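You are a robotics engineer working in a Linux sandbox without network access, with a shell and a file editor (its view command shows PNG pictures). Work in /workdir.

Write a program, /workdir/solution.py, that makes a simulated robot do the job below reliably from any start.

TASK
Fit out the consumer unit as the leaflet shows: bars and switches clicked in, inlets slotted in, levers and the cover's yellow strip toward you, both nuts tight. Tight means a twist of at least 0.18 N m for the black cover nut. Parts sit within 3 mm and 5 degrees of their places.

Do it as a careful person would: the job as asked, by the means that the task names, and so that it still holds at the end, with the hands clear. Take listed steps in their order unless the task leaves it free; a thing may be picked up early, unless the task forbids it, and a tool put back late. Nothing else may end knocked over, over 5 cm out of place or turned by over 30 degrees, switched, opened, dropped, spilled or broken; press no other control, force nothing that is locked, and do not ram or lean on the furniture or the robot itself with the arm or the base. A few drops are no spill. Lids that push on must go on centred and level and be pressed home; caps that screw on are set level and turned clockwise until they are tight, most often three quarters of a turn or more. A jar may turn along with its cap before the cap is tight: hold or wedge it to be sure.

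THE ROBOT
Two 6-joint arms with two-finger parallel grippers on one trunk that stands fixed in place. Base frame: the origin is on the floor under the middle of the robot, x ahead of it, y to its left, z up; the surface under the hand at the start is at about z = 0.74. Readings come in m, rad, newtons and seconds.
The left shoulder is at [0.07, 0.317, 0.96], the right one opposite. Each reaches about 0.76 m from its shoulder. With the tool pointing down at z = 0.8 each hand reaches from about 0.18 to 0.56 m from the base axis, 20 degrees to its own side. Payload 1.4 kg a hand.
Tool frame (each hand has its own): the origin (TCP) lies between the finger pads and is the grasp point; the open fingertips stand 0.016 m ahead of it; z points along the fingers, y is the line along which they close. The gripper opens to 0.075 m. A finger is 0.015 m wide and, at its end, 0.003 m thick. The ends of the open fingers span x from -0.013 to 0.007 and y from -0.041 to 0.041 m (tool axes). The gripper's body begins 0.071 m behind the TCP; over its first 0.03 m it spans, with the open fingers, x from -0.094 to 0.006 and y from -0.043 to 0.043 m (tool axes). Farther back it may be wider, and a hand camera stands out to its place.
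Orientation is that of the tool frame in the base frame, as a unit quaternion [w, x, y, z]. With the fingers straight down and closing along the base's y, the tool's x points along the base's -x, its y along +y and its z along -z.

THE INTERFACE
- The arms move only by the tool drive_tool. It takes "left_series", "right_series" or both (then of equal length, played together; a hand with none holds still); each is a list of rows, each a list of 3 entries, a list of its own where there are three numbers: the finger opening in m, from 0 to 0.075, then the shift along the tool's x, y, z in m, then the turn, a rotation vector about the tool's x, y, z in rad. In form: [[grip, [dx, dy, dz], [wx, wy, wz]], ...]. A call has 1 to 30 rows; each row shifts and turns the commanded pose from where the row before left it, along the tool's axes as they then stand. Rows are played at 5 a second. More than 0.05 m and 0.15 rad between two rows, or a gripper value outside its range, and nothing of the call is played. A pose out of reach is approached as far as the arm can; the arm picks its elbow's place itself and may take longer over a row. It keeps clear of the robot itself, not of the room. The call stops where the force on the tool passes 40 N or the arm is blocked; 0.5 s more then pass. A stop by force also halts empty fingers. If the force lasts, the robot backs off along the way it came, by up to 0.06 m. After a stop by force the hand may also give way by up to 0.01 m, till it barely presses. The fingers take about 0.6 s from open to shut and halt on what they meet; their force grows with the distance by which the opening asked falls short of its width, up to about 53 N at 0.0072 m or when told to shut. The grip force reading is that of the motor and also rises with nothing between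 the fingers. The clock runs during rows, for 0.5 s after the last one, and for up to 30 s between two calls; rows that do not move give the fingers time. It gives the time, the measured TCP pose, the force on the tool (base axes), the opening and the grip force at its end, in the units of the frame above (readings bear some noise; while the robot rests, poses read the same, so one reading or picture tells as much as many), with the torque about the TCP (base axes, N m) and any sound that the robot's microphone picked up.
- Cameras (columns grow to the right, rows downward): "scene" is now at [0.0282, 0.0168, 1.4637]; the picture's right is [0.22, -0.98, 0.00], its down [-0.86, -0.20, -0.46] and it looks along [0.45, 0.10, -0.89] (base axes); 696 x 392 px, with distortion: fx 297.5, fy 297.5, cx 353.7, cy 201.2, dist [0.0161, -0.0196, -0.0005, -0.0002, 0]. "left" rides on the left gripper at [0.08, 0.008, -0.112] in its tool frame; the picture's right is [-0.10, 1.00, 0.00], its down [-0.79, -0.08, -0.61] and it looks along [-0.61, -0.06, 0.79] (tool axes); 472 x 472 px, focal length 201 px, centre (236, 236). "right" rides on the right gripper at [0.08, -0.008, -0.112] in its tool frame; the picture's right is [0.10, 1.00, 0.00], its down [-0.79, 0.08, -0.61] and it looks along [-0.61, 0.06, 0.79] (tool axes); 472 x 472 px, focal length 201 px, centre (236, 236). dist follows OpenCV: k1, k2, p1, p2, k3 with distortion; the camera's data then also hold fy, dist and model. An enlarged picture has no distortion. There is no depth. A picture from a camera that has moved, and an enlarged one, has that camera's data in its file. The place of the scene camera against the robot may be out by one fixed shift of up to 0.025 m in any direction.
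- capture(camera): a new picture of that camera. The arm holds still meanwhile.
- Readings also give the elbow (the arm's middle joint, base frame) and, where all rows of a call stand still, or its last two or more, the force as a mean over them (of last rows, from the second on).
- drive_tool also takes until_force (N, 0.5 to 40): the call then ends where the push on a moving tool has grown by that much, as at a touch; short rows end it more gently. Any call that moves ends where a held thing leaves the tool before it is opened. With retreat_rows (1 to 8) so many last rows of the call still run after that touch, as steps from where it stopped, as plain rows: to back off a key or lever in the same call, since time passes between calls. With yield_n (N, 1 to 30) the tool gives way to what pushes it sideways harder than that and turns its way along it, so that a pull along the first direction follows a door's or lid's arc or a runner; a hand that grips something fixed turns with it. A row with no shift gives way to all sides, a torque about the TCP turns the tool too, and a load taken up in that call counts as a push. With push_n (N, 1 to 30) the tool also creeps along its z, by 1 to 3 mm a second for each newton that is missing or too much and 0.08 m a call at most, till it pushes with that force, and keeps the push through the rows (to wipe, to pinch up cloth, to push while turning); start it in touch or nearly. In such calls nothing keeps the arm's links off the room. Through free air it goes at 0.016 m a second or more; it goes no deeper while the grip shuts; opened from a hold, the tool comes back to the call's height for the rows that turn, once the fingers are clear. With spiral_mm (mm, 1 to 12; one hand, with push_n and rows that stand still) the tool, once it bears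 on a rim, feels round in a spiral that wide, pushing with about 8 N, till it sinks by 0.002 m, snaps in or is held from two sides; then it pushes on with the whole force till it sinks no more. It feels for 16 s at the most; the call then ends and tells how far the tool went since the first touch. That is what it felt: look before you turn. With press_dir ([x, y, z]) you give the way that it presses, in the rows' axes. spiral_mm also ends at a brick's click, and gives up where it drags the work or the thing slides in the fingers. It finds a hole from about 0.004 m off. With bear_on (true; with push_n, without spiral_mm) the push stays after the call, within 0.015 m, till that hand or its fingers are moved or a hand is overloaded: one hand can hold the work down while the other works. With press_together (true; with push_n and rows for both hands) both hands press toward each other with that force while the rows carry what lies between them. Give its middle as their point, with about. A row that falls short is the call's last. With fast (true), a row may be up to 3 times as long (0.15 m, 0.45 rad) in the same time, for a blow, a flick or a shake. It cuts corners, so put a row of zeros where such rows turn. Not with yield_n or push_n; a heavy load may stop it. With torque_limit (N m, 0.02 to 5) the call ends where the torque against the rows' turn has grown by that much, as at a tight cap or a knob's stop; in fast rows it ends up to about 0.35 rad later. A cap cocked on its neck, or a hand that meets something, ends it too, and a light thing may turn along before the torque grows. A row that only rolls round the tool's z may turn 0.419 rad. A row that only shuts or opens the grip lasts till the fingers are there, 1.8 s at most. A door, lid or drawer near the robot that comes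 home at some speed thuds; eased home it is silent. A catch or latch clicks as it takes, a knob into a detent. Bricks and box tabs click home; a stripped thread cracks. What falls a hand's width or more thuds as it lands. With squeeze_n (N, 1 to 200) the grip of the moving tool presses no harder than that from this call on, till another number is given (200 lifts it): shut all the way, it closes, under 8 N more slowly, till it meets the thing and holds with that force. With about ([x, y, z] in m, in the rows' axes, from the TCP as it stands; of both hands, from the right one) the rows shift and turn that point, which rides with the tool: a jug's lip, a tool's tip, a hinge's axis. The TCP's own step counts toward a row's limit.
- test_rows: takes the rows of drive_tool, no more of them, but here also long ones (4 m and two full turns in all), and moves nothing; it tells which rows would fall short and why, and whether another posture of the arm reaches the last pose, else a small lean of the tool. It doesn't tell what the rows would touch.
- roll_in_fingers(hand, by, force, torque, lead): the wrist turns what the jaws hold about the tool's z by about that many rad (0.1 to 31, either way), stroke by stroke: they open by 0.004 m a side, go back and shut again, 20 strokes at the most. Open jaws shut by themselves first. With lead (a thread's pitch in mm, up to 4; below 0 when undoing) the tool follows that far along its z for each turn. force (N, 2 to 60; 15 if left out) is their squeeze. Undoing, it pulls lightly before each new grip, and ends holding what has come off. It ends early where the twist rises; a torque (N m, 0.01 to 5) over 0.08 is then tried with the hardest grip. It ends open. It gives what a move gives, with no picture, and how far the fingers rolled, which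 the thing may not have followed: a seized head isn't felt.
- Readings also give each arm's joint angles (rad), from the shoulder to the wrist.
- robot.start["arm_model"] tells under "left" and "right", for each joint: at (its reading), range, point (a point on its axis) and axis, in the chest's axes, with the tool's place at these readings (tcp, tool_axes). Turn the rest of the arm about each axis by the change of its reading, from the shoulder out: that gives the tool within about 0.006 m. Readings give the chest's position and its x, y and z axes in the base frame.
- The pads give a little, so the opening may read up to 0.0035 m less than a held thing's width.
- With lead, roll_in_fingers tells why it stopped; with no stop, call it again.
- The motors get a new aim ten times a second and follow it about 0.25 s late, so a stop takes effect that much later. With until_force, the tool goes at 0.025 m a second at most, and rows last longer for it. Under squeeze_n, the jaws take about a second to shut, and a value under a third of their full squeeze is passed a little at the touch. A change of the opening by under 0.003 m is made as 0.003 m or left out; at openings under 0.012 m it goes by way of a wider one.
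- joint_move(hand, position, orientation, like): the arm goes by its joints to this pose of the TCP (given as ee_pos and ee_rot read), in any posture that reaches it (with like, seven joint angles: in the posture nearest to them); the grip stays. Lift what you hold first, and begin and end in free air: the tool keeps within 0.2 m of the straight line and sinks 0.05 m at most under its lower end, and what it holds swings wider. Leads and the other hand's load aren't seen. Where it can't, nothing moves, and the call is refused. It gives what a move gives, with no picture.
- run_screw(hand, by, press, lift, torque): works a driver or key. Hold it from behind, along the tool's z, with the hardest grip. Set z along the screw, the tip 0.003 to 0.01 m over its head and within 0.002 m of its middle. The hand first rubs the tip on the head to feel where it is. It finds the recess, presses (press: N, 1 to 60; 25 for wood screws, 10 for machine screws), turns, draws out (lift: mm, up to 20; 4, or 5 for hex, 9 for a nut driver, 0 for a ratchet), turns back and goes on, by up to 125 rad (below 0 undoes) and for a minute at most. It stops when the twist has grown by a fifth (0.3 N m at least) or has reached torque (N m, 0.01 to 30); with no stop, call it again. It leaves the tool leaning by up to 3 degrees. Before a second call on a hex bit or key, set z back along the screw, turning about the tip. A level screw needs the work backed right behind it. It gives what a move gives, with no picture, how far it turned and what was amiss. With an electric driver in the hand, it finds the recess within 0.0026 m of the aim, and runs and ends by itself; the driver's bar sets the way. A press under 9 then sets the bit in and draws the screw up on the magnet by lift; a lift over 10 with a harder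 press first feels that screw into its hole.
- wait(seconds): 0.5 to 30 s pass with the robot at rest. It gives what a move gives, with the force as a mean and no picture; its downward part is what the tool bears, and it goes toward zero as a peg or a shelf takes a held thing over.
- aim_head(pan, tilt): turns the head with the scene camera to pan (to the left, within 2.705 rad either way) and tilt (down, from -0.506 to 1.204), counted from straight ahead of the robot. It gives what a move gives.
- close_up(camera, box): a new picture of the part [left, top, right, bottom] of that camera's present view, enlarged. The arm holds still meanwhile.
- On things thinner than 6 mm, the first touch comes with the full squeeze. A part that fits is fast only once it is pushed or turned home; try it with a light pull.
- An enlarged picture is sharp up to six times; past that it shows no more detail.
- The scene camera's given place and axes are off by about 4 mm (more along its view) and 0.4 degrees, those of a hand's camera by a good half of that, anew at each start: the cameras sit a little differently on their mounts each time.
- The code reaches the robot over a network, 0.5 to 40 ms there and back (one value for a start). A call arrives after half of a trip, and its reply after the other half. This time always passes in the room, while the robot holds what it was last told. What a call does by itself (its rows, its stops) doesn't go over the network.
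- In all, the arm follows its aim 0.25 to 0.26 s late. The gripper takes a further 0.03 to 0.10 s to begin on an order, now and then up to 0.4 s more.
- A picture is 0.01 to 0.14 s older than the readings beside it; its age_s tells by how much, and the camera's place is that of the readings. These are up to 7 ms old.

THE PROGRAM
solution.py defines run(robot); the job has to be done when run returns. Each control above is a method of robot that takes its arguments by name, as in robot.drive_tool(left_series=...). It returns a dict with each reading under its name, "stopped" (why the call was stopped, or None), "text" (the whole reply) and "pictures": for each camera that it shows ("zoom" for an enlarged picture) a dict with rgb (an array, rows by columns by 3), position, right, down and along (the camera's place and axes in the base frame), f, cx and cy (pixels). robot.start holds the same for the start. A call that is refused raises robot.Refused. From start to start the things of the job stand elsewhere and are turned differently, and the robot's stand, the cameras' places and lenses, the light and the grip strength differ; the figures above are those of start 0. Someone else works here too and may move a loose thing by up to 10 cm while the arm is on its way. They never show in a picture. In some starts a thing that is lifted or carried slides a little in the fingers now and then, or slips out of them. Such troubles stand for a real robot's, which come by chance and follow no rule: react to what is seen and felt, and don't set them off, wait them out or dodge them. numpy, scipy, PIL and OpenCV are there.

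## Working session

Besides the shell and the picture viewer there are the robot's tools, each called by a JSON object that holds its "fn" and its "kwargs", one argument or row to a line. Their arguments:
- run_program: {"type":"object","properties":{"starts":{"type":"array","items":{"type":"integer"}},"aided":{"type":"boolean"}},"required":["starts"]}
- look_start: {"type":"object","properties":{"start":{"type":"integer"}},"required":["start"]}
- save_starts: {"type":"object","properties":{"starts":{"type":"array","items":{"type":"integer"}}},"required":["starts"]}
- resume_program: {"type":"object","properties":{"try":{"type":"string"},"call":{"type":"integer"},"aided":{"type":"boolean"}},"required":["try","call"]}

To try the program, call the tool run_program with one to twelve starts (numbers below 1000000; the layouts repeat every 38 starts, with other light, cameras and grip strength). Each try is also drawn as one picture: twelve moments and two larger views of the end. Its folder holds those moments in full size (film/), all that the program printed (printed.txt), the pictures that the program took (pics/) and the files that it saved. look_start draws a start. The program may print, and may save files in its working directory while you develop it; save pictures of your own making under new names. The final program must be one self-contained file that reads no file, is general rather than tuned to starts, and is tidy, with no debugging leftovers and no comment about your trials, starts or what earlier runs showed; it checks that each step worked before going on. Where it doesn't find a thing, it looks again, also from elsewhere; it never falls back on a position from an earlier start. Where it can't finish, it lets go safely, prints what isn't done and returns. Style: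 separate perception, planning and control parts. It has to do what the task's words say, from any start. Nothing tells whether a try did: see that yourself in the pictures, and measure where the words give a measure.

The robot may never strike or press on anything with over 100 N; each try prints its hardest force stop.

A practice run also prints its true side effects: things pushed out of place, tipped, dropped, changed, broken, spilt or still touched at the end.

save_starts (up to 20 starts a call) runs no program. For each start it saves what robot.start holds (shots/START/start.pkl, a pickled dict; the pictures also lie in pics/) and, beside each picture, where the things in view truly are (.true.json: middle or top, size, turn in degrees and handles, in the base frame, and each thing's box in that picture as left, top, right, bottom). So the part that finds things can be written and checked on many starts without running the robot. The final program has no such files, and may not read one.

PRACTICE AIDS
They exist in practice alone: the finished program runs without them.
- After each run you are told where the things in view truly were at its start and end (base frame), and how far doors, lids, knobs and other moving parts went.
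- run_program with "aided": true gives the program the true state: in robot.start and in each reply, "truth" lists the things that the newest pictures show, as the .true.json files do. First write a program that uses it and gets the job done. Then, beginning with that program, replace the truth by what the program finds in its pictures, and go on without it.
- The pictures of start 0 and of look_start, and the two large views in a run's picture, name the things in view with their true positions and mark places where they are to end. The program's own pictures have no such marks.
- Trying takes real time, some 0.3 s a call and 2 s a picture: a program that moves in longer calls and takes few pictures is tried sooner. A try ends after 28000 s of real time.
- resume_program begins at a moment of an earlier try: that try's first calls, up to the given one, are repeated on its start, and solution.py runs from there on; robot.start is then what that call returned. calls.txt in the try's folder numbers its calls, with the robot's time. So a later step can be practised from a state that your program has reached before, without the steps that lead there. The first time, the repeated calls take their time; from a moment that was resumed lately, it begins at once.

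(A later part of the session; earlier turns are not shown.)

```bash
cd /workdir; ls -R runs/004_start0; head -c 3000 runs/004_start0/printed.txt; cat runs/004_start0/calls.txt
```

```text
runs/004_start0:
calls.txt
film
film.png
pics
printed.txt
solution.py

runs/004_start0/film:
00_0s.png
01_0s.png
02_0s.png
03_2s.png
04_2s.png
05_2s.png
06_2s.png
07_2s.png
08_2s.png
09_3s.png
10_3s.png
11_3s.png

runs/004_start0/pics:
000_left.json
000_left.png
000_right.json
000_right.png
000_scene.json
000_scene.png
002_scene.json
002_scene.png
003_zoom.json
003_zoom.png
004_zoom.json
004_zoom.png
005_zoom.json
005_zoom.png
006_zoom.json
006_zoom.png
007_zoom.json
007_zoom.png
008_zoom.json
008_zoom.png
009_zoom.json
009_zoom.png
010_zoom.json
010_zoom.png
011_zoom.json
011_zoom.png
012_zoom.json
012_zoom.png
clock: 2.0
left_ee_pos: [0.1551, 0.5375, 0.9824]
left_ee_rot: [-0.009, -0.002, 1.0, 0.001]
left_wrist_force: [0.3, -1.0, 0.4]
left_ft_torque: [-0.01, 0.01, 0.0]
left_gripper_width: 0.0751
left_gripper_force: 0.1
left_joint angles: [-1.031, 0.019, 0.0, 1.799, 1.33, 1.588, -1.028]
left_elbow: [0.0731, 0.3222, 1.224]
right_ee_pos: [0.1492, -0.5515, 0.9991]
right_ee_rot: [-0.007, 0.001, 1.0, 0.001]
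right_wrist_force: [2.3, -3.2, 2.1]
right_ft_torque: [-0.02, 0.04, -0.01]
right_gripper_width: 0.0751
right_gripper_force: 0.1
right_joint angles: [-1.077, 0.056, 0.0, 1.695, 1.398, 1.581, -1.075]
right_elbow: [0.076, -0.331, 1.224]
chest position: [0.0, -0.0001, 0.9602]
chest axes: [[1.0, -0.0001, 0.0], [0.0001, 1.0, 0.0], [0.0, 0.0, 1.0]]
head pan, tilt: [0.223, 1.089]
taken
dict_keys(['stopped', 'text', 'taken', 'truth', 'pictures'])
[{'name': 'cable inlet', 'centre': [0.425, 0.303, 0.758], 'size': [0.044, 0.014, 0.036], 'yaw': 15.0, 'tilt': 0, 'foot_top_z': [0.74, 0.776]}, {'name': 'cable inlet', 'centre': [0.506, -0.029, 0.758], 'size': [0.044, 0.014, 0.036], 'yaw': -53.0, 'tilt': 0, 'foot_top_z': [0.74, 0.776]}, {'name': 'cable inlet', 'centre': [0.258, 0.074, 0.758], 'size': [0.044, 0.014, 0.036], 'yaw': -127.0, 'tilt': 0, 'foot_top_z': [0.74, 0.776]}, {'name': 'cable inlet', 'centre': [0.305, 0.14, 0.758], 'size': [0.044, 0.014, 0.036], 'yaw': -113.0, 'tilt': 0, 'foot_top_z': [0.74, 0.776]}, {'name': 'white front cover', 'centre': [0.497, -0.259, 0.763], 'size': [0.31, 0.19, 0.046], 'yaw': 166.0, 'tilt': 0, 'foot_top_z': [0.74, 0.786]}, {'name': 'red main switch', 'centre': [0.189, 0.457, 0.758], 'size': [0.036, 0.082, 0.073], 'yaw': 89.0, 'tilt': 90, 'foot_top_z': [0.74, 0.776]}, {'name': 'blue earth leakage switch', 'centre': [0.651, 0.478, 0.758], 'size': [0.036, 0.082, 0.073], 'yaw': 16.0, 'tilt': 90, 'foot_top_z': [0.74, 0.776]}, {'name': 'narrow circuit breaker', 'centre': [0.495, 0.404, 0.776], 'size': [0.018, 0.082, 0.073], 'yaw': -50.0, 'tilt': 0, 'foot_top_z': [0.74, 0.813]}, {'name': 'narrow circuit breaker', 'centre': [0.344, 0.549, 0.776], 'size': [0.018, 0.082, 0.073], 'yaw': -86.0, 'tilt': 0, 'foot_top_z': [0.74, 0.813]}, {'name': 'narrow circuit breaker',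 'centre': [0.303, 0.475, 0.776], 'size': [0.018, 0.082, 0.073], 'yaw': -78.0, 'tilt': 0, 'foot_top_z': [0.74, 0.813]}, {'name': 'blue earth leakage switch', 'centre': [0.537, 0.286, 0.758], 'size': [0.036, 0.082, 0.073], 'yaw': -164.0, 'tilt': 90, 'foot_top_z': [0.74, 0.776]}, {'name': 'narrow circuit breaker', 'centre': [0.334, 0.437, 0.776], 'size': [0.018, 0.082, 0.073], 'yaw': -79.0, 'tilt': 0, 'foot_top_z': [0.74, 0.813]}, {'name': 'narrow circuit breaker', 'centre': [0.35, 0.391, 0.776], 'size': [0.018, 0.082, 0.073], 'yaw': -83.0, 'tilt': 0, 'foot_top_z': [0.74, 0.813]}, {'name': 'narrow circuit breaker', 'centre': [0.279, 0.309, 0.776], 'size': [0.018, 0.082, 0.073], 'yaw': -94.0, 'tilt': 0, 'foot_top_z': [0.74, 0.813]}, {'name': 'green earth bar', 'centre': [0.189, 0.551, 1 2.0 s joint_move
2 2.1 s capture
3 2.1 s close_up
4 2.2 s close_up
5 2.2 s close_up
6 2.3 s close_up
7 2.3 s close_up
8 2.4 s close_up
9 2.4 s close_up
10 2.5 s close_up
11 2.5 s close_up
12 2.5 s close_up
```

View /workdir/runs/004_start0/film.png

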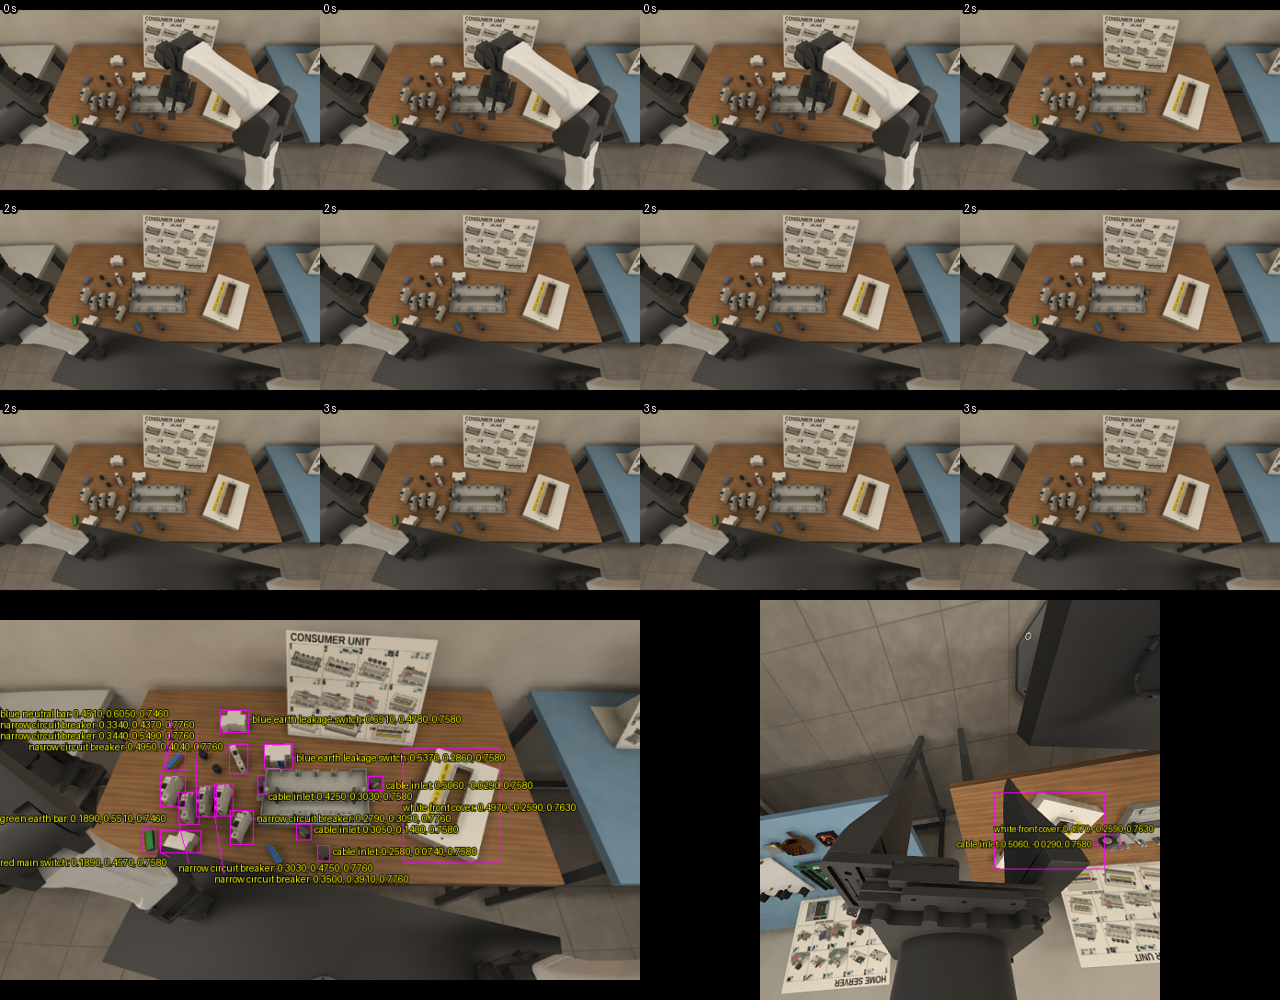

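```bash
cd /workdir; cat > dev/mont.py <<'EOF'
import sys, cv2, numpy as np
def montage(files, out, cols=2, scale=1.0):
    ims=[cv2.imread(f) if isinstance(f,str) else f for f in files]
    ims=[cv2.resize(i,None,fx=scale,fy=scale,interpolation=cv2.INTER_CUBIC if scale>1 else cv2.INTER_AREA) for i in ims]
    h=max(i.shape[0] for i in ims); w=max(i.shape[1] for i in ims)
    rows=(len(ims)+cols-1)//cols
    M=np.zeros((rows*h,cols*w,3),np.uint8)
    for k,i in enumerate(ims):
        M[(k//cols)*h:(k//cols)*h+i.shape[0],(k%cols)*w:(k%cols)*w+i.shape[1]]=i
    cv2.imwrite(out,M)
if __name__=='__main__':
    montage(sys.argv[4:],sys.argv[1],int(sys.argv[2]),float(sys.argv[3]))
EOF
P=runs/004_start0/pics; python3 dev/mont.py /tmp/a.png 2 1.3 $P/004_zoom.png $P/005_zoom.png $P/006_zoom.png $P/007_zoom.png; python3 dev/mont.py /tmp/b.png 2 1.2 $P/008_zoom.png $P/009_zoom.png $P/010_zoom.png $P/011_zoom.png $P/012_zoom.png $P/003_zoom.png
```

```text
(no output)
```

View /tmp/a.png

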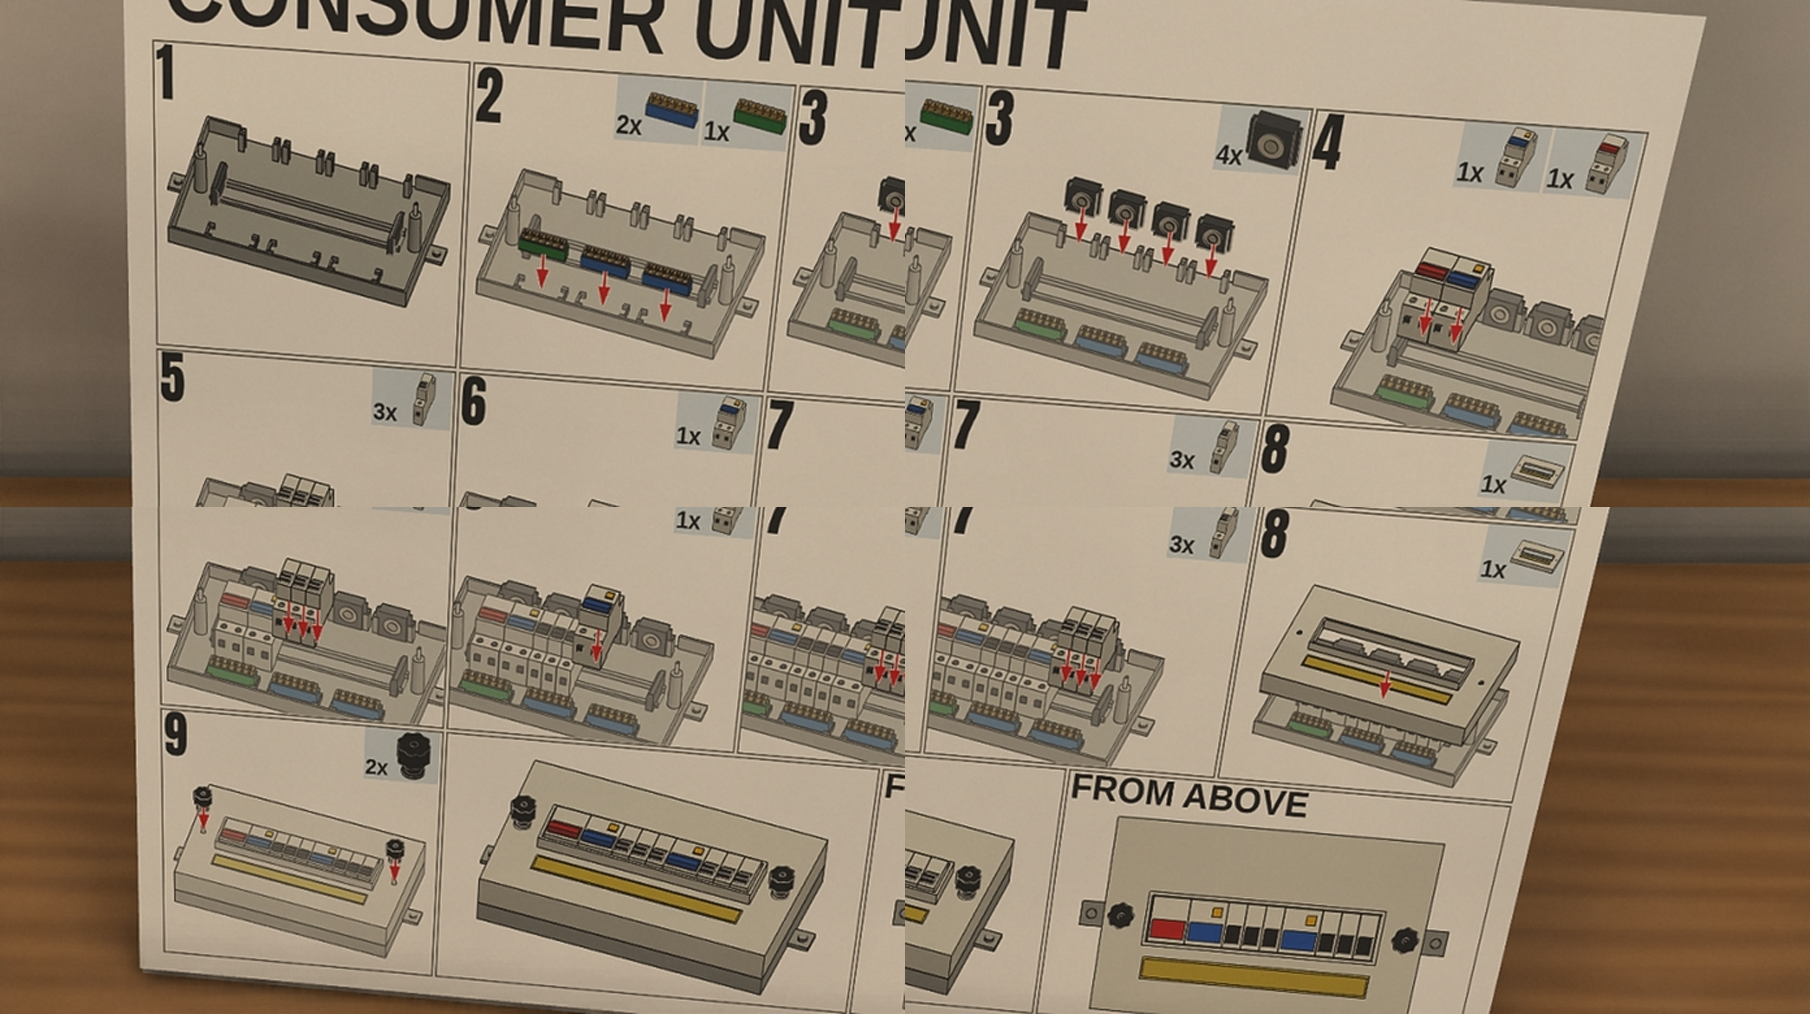

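View /tmp/b.png

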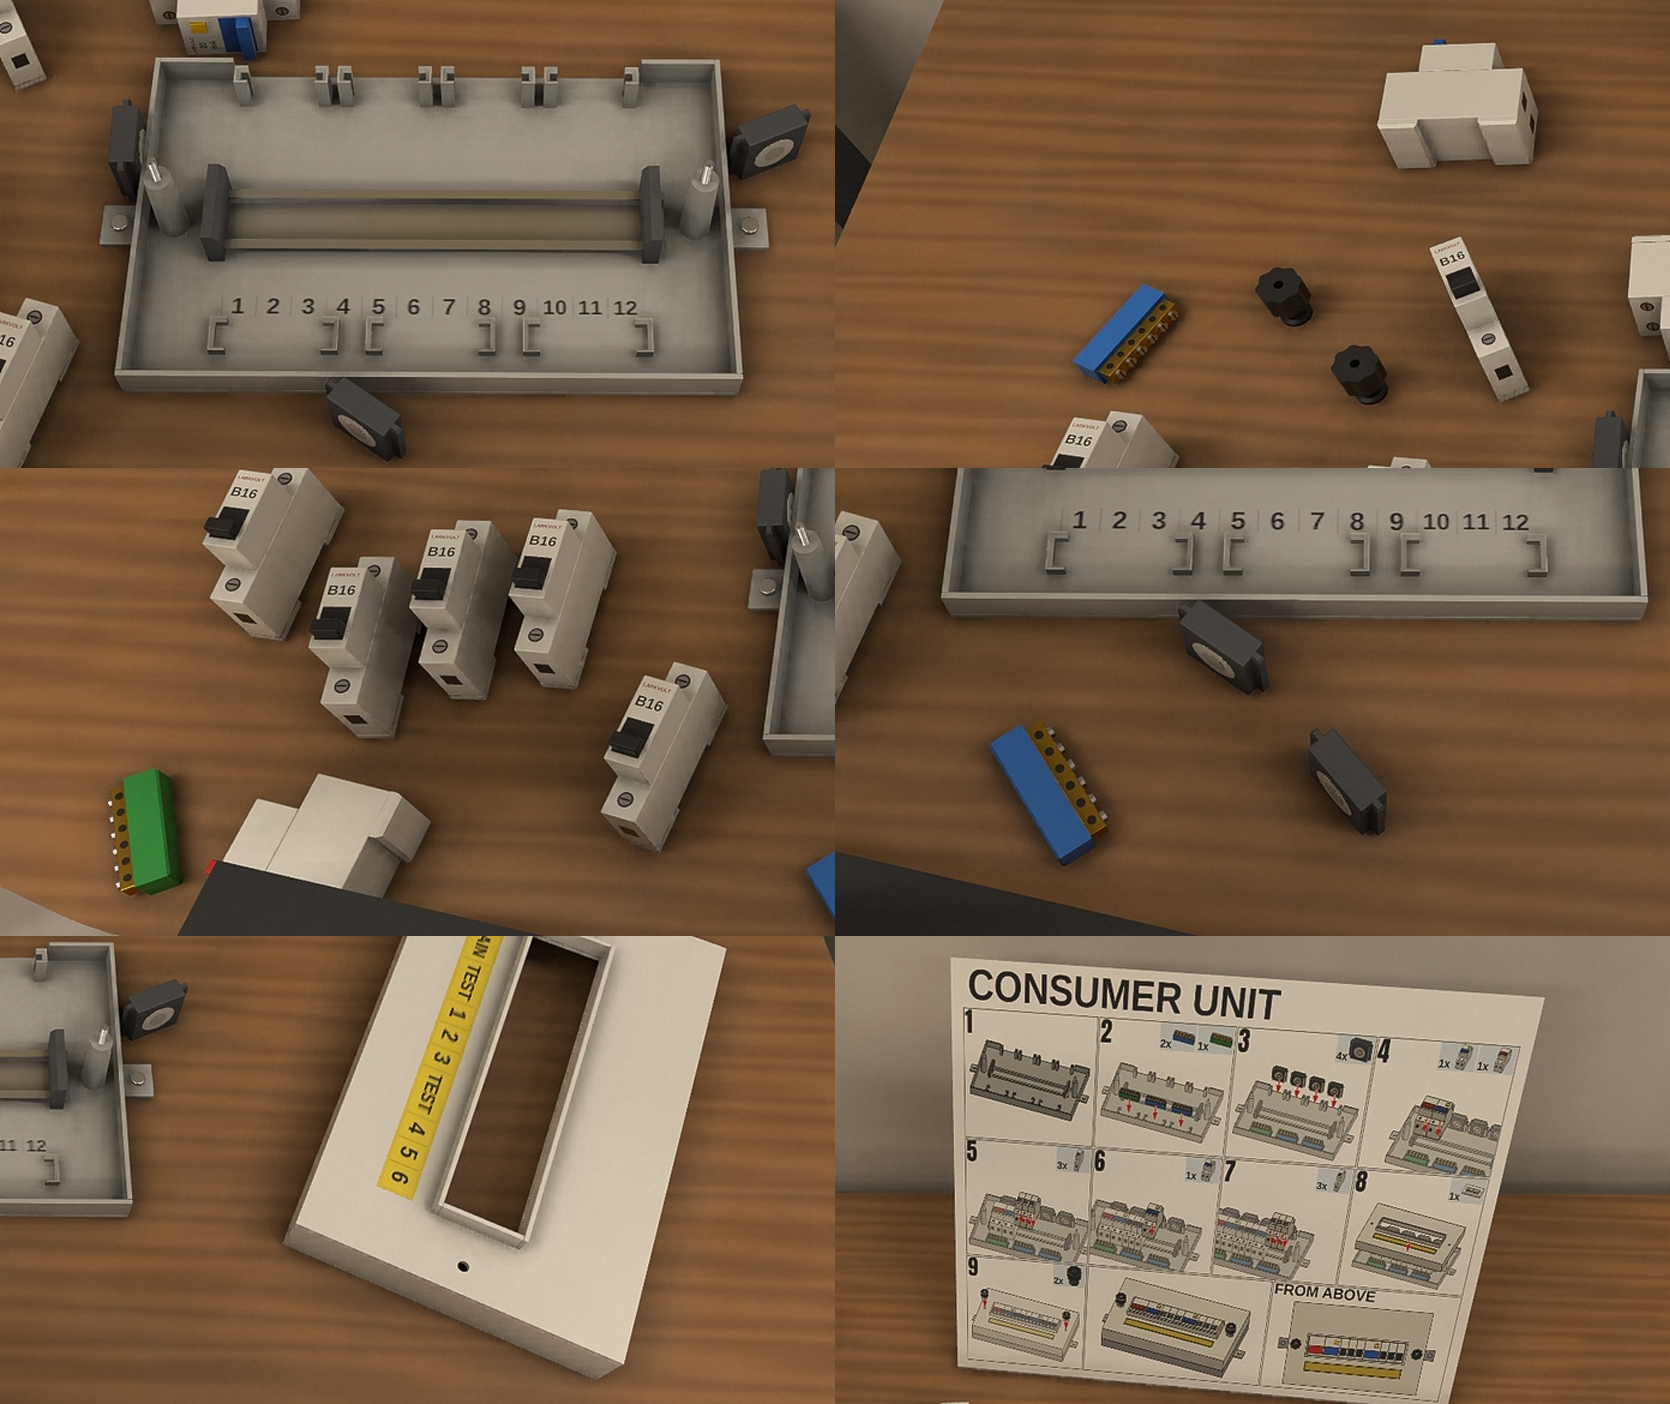

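```bash
cd /workdir; cat > dev/truth.py <<'EOF'
import json
def truth(s):
    th={}
    for c in ['scene','left','right']:
        for t in json.load(open(f'/workdir/shots/{s%38}/pics/000_{c}.true.json'))['things']:
            th[(t['name'],tuple(t['centre']))]=t
    return [th[k] for k in sorted(th)]
EOF
cd dev; python3 -c "
from truth import truth
import numpy as np, collections
C=collections.defaultdict(list)
for s in range(38):
    T=truth(s); out=[]
    for t in T:
        x,y,z=t['centre']; rl=np.hypot(x-.06,y-.3); rr=np.hypot(x-.06,y+.3)
        C[t['name']].append((x,y,rl,rr,t['tilt'],t['yaw']))
        if min(rl,rr)>0.53 or min(rl,rr)<0.2: out.append('%s%d %.2f(%.2f,%.2f)'%(t['name'].split()[0][:3]+t['name'].split()[-1][:2],t['tilt'],min(rl,rr),x,y))
    print(s,len(T),T[0]['foot_top_z'][0],'; '.join(out))
for k,v in C.items():
    v=np.array(v); print(k,len(v),'x',v[:,0].min(),v[:,0].max(),'y',v[:,1].min(),v[:,1].max(),collections.Counter(v[:,4].tolist()), 'yaw upright',np.percentile(v[v[:,4]==0,5],[0,5,50,95,100]) if (v[:,4]==0).any() else '')
"
```

```text
0 16 0.74 blusw90 0.62(0.65,0.48)
1 16 0.74 blusw90 0.56(0.61,0.39); greba90 0.59(0.65,0.23); narbr0 0.53(0.55,0.07)
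2 16 0.74 blusw0 0.57(0.63,0.22); blusw90 0.76(0.82,0.26); narbr0 0.66(0.69,0.11); redsw90 0.62(0.68,0.31)
3 16 0.74 blusw0 0.60(0.66,0.27); cabin0 0.66(0.66,0.02); narbr0 0.54(0.59,0.18); redsw90 0.60(0.65,0.40); whico0 0.54(0.58,-0.40)
4 16 0.74 blusw0 0.55(0.61,0.29); blusw90 0.57(0.61,0.46); greba90 0.58(0.64,0.38); narbr0 0.56(0.61,0.23)
5 16 0.74 blusw90 0.54(0.59,0.41); blusw90 0.69(0.73,0.18); narbr0 0.63(0.65,0.06); redsw90 0.55(0.60,0.22)
6 16 0.74 blusw90 0.59(0.64,0.22); bluba90 0.15(0.21,0.32); greba90 0.17(0.20,0.21)
7 16 0.74 blusw90 0.57(0.63,0.36); whico0 0.55(0.61,-0.33)
8 16 0.74 blusw90 0.64(0.63,-0.03); blusw90 0.68(0.74,0.31); cabin0 0.19(0.24,-0.23); narbr0 0.66(0.66,0.03); redsw90 0.66(0.71,0.20)
9 16 0.74 blusw90 0.56(0.60,0.47); narbr0 0.60(0.64,0.15)
10 16 0.74 blusw90 0.67(0.73,0.24); narbr0 0.54(0.58,0.18); redsw90 0.64(0.70,0.39)
11 16 0.74 blusw90 0.53(0.58,0.41); blusw90 0.65(0.71,0.23); cabin0 0.63(0.63,0.03); narbr0 0.59(0.62,0.12); redsw90 0.67(0.73,0.32)
12 16 0.74 blusw90 0.61(0.67,0.27); blusw90 0.67(0.71,0.14); narbr0 0.56(0.60,0.15); redsw90 0.65(0.70,0.43)
13 16 0.74 bluba90 0.18(0.20,0.41); narbr0 0.57(0.58,0.06); redsw90 0.54(0.58,0.45)
14 16 0.74 blusw90 0.59(0.63,0.45); narbr0 0.57(0.60,0.12)
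15 16 0.74 bluba90 0.55(0.60,0.30); narbr0 0.57(0.62,0.20); narbr0 0.67(0.71,0.14); redsw90 0.69(0.75,0.35)
16 16 0.74 blusw90 0.59(0.65,0.28); redsw90 0.65(0.68,0.50)
17 16 0.74 blusw90 0.64(0.69,0.21)
18 16 0.74 blusw90 0.58(0.64,0.40); blusw90 0.65(0.71,0.25); narbr0 0.65(0.69,0.14); whico0 0.57(0.62,-0.42)
19 16 0.74 blusw0 0.53(0.59,0.26); blusw90 0.59(0.64,0.17); narbr0 0.67(0.66,0.01)
20 16 0.74 blusw90 0.67(0.73,0.27); cabin0 0.56(0.61,0.28); greba90 0.60(0.65,0.43); narbr0 0.57(0.62,0.22)
21 16 0.74 blusw90 0.63(0.65,0.09); blusw0 0.61(0.67,0.28); narbr0 0.55(0.60,0.36); narbr0 0.60(0.65,0.17); redsw90 0.71(0.76,0.37)
22 16 0.74 blusw90 0.20(0.25,0.35); redsw90 0.55(0.60,0.23)
23 16 0.74 blusw90 0.67(0.73,0.27); bluba90 0.64(0.69,0.39); narbr0 0.55(0.60,0.17); narbr0 0.54(0.60,0.24); redsw0 0.54(0.60,0.31)
24 16 0.74 blusw90 0.57(0.62,0.24); blusw90 0.69(0.75,0.30); cabin0 0.64(0.63,0.02); greba90 0.60(0.64,0.46); narbr0 0.59(0.61,0.11)
25 16 0.74 blusw90 0.59(0.64,0.42)
26 16 0.74 blusw90 0.58(0.64,0.27); narbr0 0.57(0.60,0.11); redsw90 0.64(0.69,0.40)
27 16 0.74 blusw90 0.54(0.53,0.55); bluba90 0.19(0.19,0.44)
28 16 0.74 blusw90 0.69(0.74,0.26); cabin0 0.61(0.66,0.18); greba90 0.60(0.66,0.34); narbr0 0.71(0.73,0.06)
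29 16 0.74 blusw90 0.60(0.63,0.14); blusw90 0.67(0.73,0.26); cabin0 0.61(0.65,-0.12); narbr0 0.61(0.59,-0.00)
30 16 0.74 blusw0 0.55(0.60,0.22); blusw90 0.66(0.71,0.19); narbr0 0.61(0.62,0.06); redsw90 0.60(0.65,0.35)
31 16 0.74 blusw90 0.57(0.63,0.25); cabin0 0.54(0.60,-0.28); cabin0 0.66(0.71,-0.21); narbr0 0.64(0.69,0.17); redsw90 0.56(0.61,0.43)
32 16 0.74 blusw0 0.59(0.64,0.22); blusw0 0.63(0.66,0.12); narbr0 0.53(0.56,0.10); narbr0 0.58(0.64,0.28); narbr0 0.66(0.66,0.03); redsw90 0.72(0.77,0.20)
33 16 0.74 blusw0 0.61(0.67,0.32); narbr0 0.54(0.59,0.21); redsw0 0.60(0.65,0.42)
34 16 0.74 blusw90 0.17(0.20,0.40); cabin0 0.53(0.55,-0.08); cabin0 0.62(0.61,0.02); redsw90 0.58(0.62,0.46)
35 16 0.74 blusw90 0.58(0.64,0.30); cabin0 0.60(0.61,0.05); greba90 0.17(0.23,0.27)
36 16 0.74 blusw90 0.63(0.62,0.00); blusw90 0.68(0.73,0.21); redsw90 0.57(0.62,0.40)
37 16 0.74 blusw90 0.72(0.78,0.28); cabin0 0.61(0.67,0.21); narbr0 0.58(0.61,0.10)
blue earth leakage switch 76 x 0.196 0.817 y -0.025 0.617 Counter({90.0: 65, 0.0: 11}) yaw upright [-116. -109.  -98.  -82.  -82.]
blue neutral bar 39 x 0.193 0.69 y 0.003 0.605 Counter({90.0: 39}) yaw upright 
cable inlet 151 x 0.204 0.715 y -0.357 0.404 Counter({0.0: 151}) yaw upright [-175.  -157.5    7.   157.   175. ]
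green earth bar 38 x 0.189 0.655 y -0.08 0.551 Counter({90.0: 37, 0.0: 1}) yaw upright [-76. -76. -76. -76. -76.]
narrow circuit breaker 228 x 0.275 0.731 y -0.004 0.549 Counter({0.0: 228}) yaw upright [-137.   -117.    -89.    -66.35  -47.  ]
red main switch 38 x 0.189 0.773 y 0.159 0.539 Counter({90.0: 36, 0.0: 2}) yaw upright [-90.  -89.6 -86.  -82.4 -82. ]
white front cover 38 x 0.322 0.618 y -0.558 -0.259 Counter({0.0: 38}) yaw upright [-176.   -166.45   29.    177.15  180.  ]
```

```bash
cd /workdir; python3 - <<'EOF'
import pickle,sys,numpy as np
sys.path.insert(0,'dev')
from mont import montage
ims=[]
for s in range(40):
    d=pickle.load(open(f'shots/{s}/start.pkl','rb'))
    ims.append(d['pictures']['scene']['rgb'][:,:,::-1].copy())
    p=d['pictures']['scene']
    if s%4==0 or s>37: print(s,d['chest position'],d['head pan, tilt'],p['position'],p['f'],p['cx'],p['cy'],p['dist'],d['pictures']['left']['f'],d['pictures']['left']['cx'],'dist' in d['pictures']['left'])
montage(ims,'/tmp/a.png',5,0.55)
EOF
```

```text
0 [0.0, -0.0001, 0.9602] [0.223, 1.089] [0.0282 0.0168 1.4637] 297.5 353.7 201.2 [ 0.0161 -0.0196 -0.0005 -0.0002  0.    ] 201.0 236.0 False
4 [-0.0002, 0.0, 0.9601] [0.113, 1.049] [0.0331 0.0091 1.4667] 290.7 353.7 201.2 [ 0.0161 -0.0196 -0.0005 -0.0002  0.    ] 201.0 236.0 False
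8 [0.0, 0.0001, 0.96] [-0.29, 0.894] [ 0.0425 -0.0264  1.4801] 297.8 353.7 201.2 [ 0.0161 -0.0196 -0.0005 -0.0002  0.    ] 201.0 236.0 False
12 [0.0001, 0.0001, 0.96] [-0.133, 1.011] [ 0.0362 -0.011   1.4699] 323.7 353.7 201.2 [ 0.0161 -0.0196 -0.0005 -0.0002  0.    ] 201.0 236.0 False
16 [-0.0003, -0.0001, 0.96] [0.188, 1.087] [0.0289 0.0142 1.4638] 321.4 353.7 201.2 [ 0.0161 -0.0196 -0.0005 -0.0002  0.    ] 201.0 236.0 False
20 [-0.0001, -0.0001, 0.96] [-0.072, 1.049] [ 0.0334 -0.0057  1.4667] 286.9 353.7 201.2 [ 0.0161 -0.0196 -0.0005 -0.0002  0.    ] 201.0 236.0 False
24 [-0.0001, -0.0, 0.96] [-0.213, 0.922] [ 0.0421 -0.019   1.4775] 303.1 353.7 201.2 [ 0.0161 -0.0196 -0.0005 -0.0002  0.    ] 201.0 236.0 False
28 [0.0, -0.0, 0.96] [0.014, 1.105] [2.8500e-02 1.1000e-03 1.4625e+00] 281.0 353.7 201.2 [ 0.0161 -0.0196 -0.0005 -0.0002  0.    ] 201.0 236.0 False
32 [-0.0001, 0.0, 0.96] [-0.311, 1.112] [ 0.0244 -0.0226  1.4619] 301.7 353.7 201.2 [ 0.0161 -0.0196 -0.0005 -0.0002  0.    ] 201.0 236.0 False
36 [-0.0001, -0.0001, 0.9601] [-0.089, 1.061] [ 0.0322 -0.007   1.4657] 272.6 353.7 201.2 [ 0.0161 -0.0196 -0.0005 -0.0002  0.    ] 201.0 236.0 False
38 [-0.0, -0.0001, 0.96] [0.159, 1.084] [0.0296 0.0121 1.464 ] 309.6 353.7 201.2 [ 0.0161 -0.0196 -0.0005 -0.0002  0.    ] 201.0 236.0 False
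39 [0.0, 0.0001, 0.96] [-0.171, 1.054] [ 0.032  -0.0135  1.4662] 291.0 353.7 201.2 [ 0.0161 -0.0196 -0.0005 -0.0002  0.    ] 201.0 236.0 False
```

View /tmp/a.png

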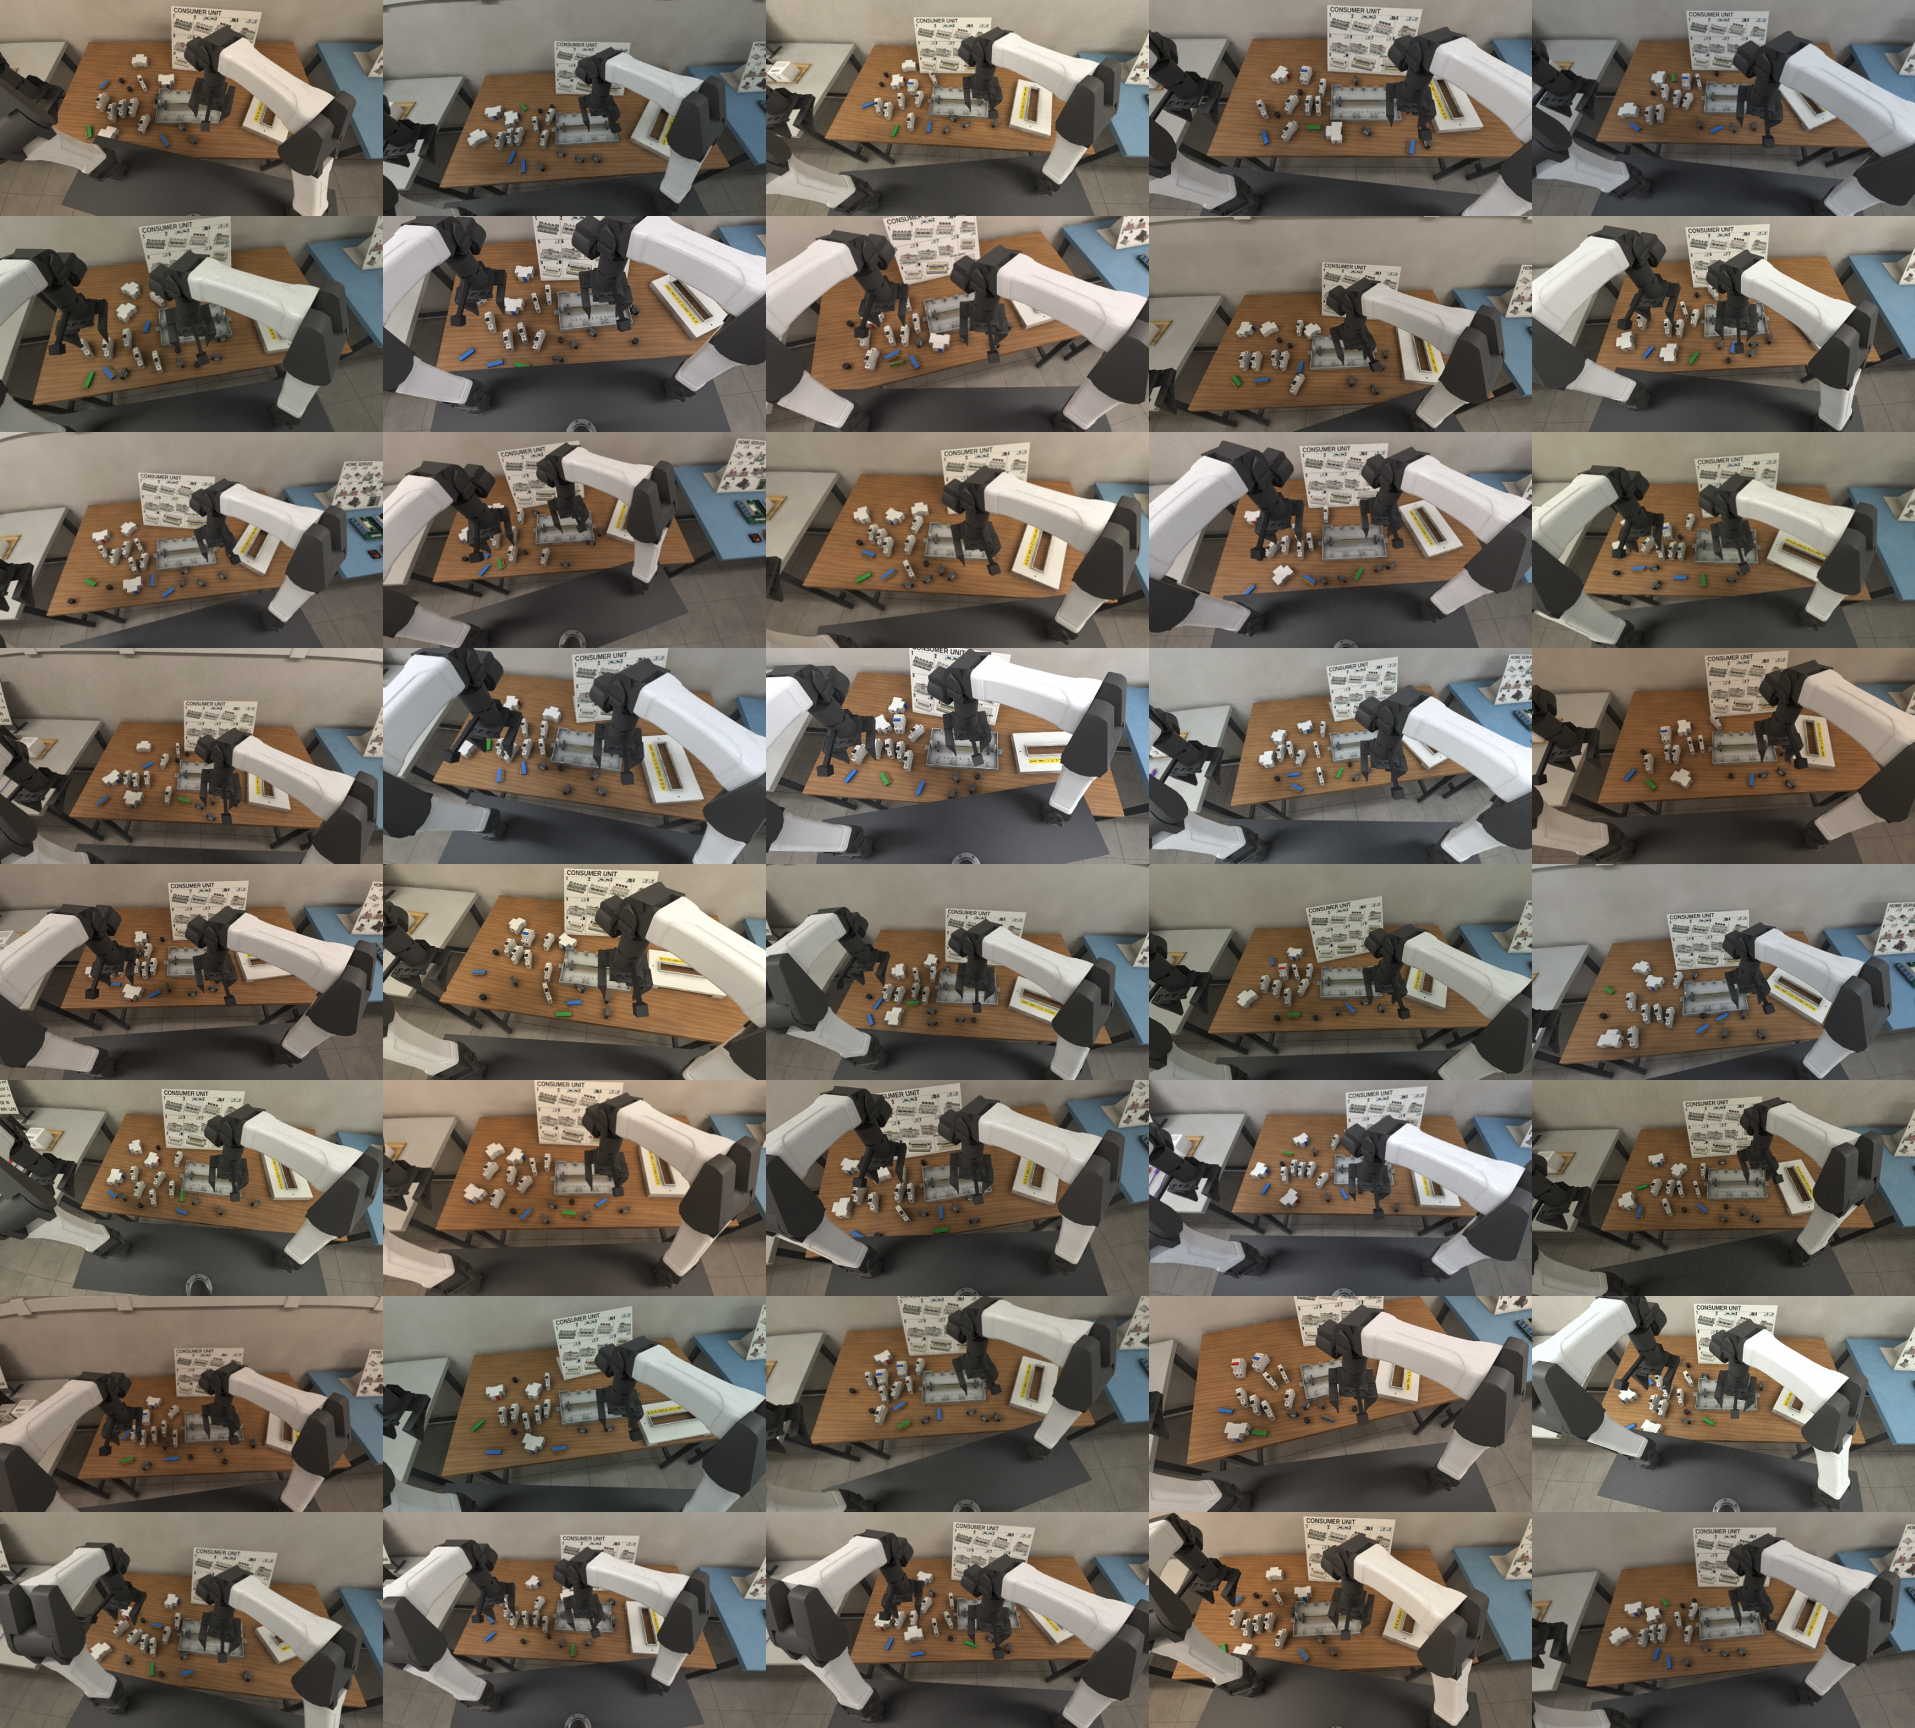

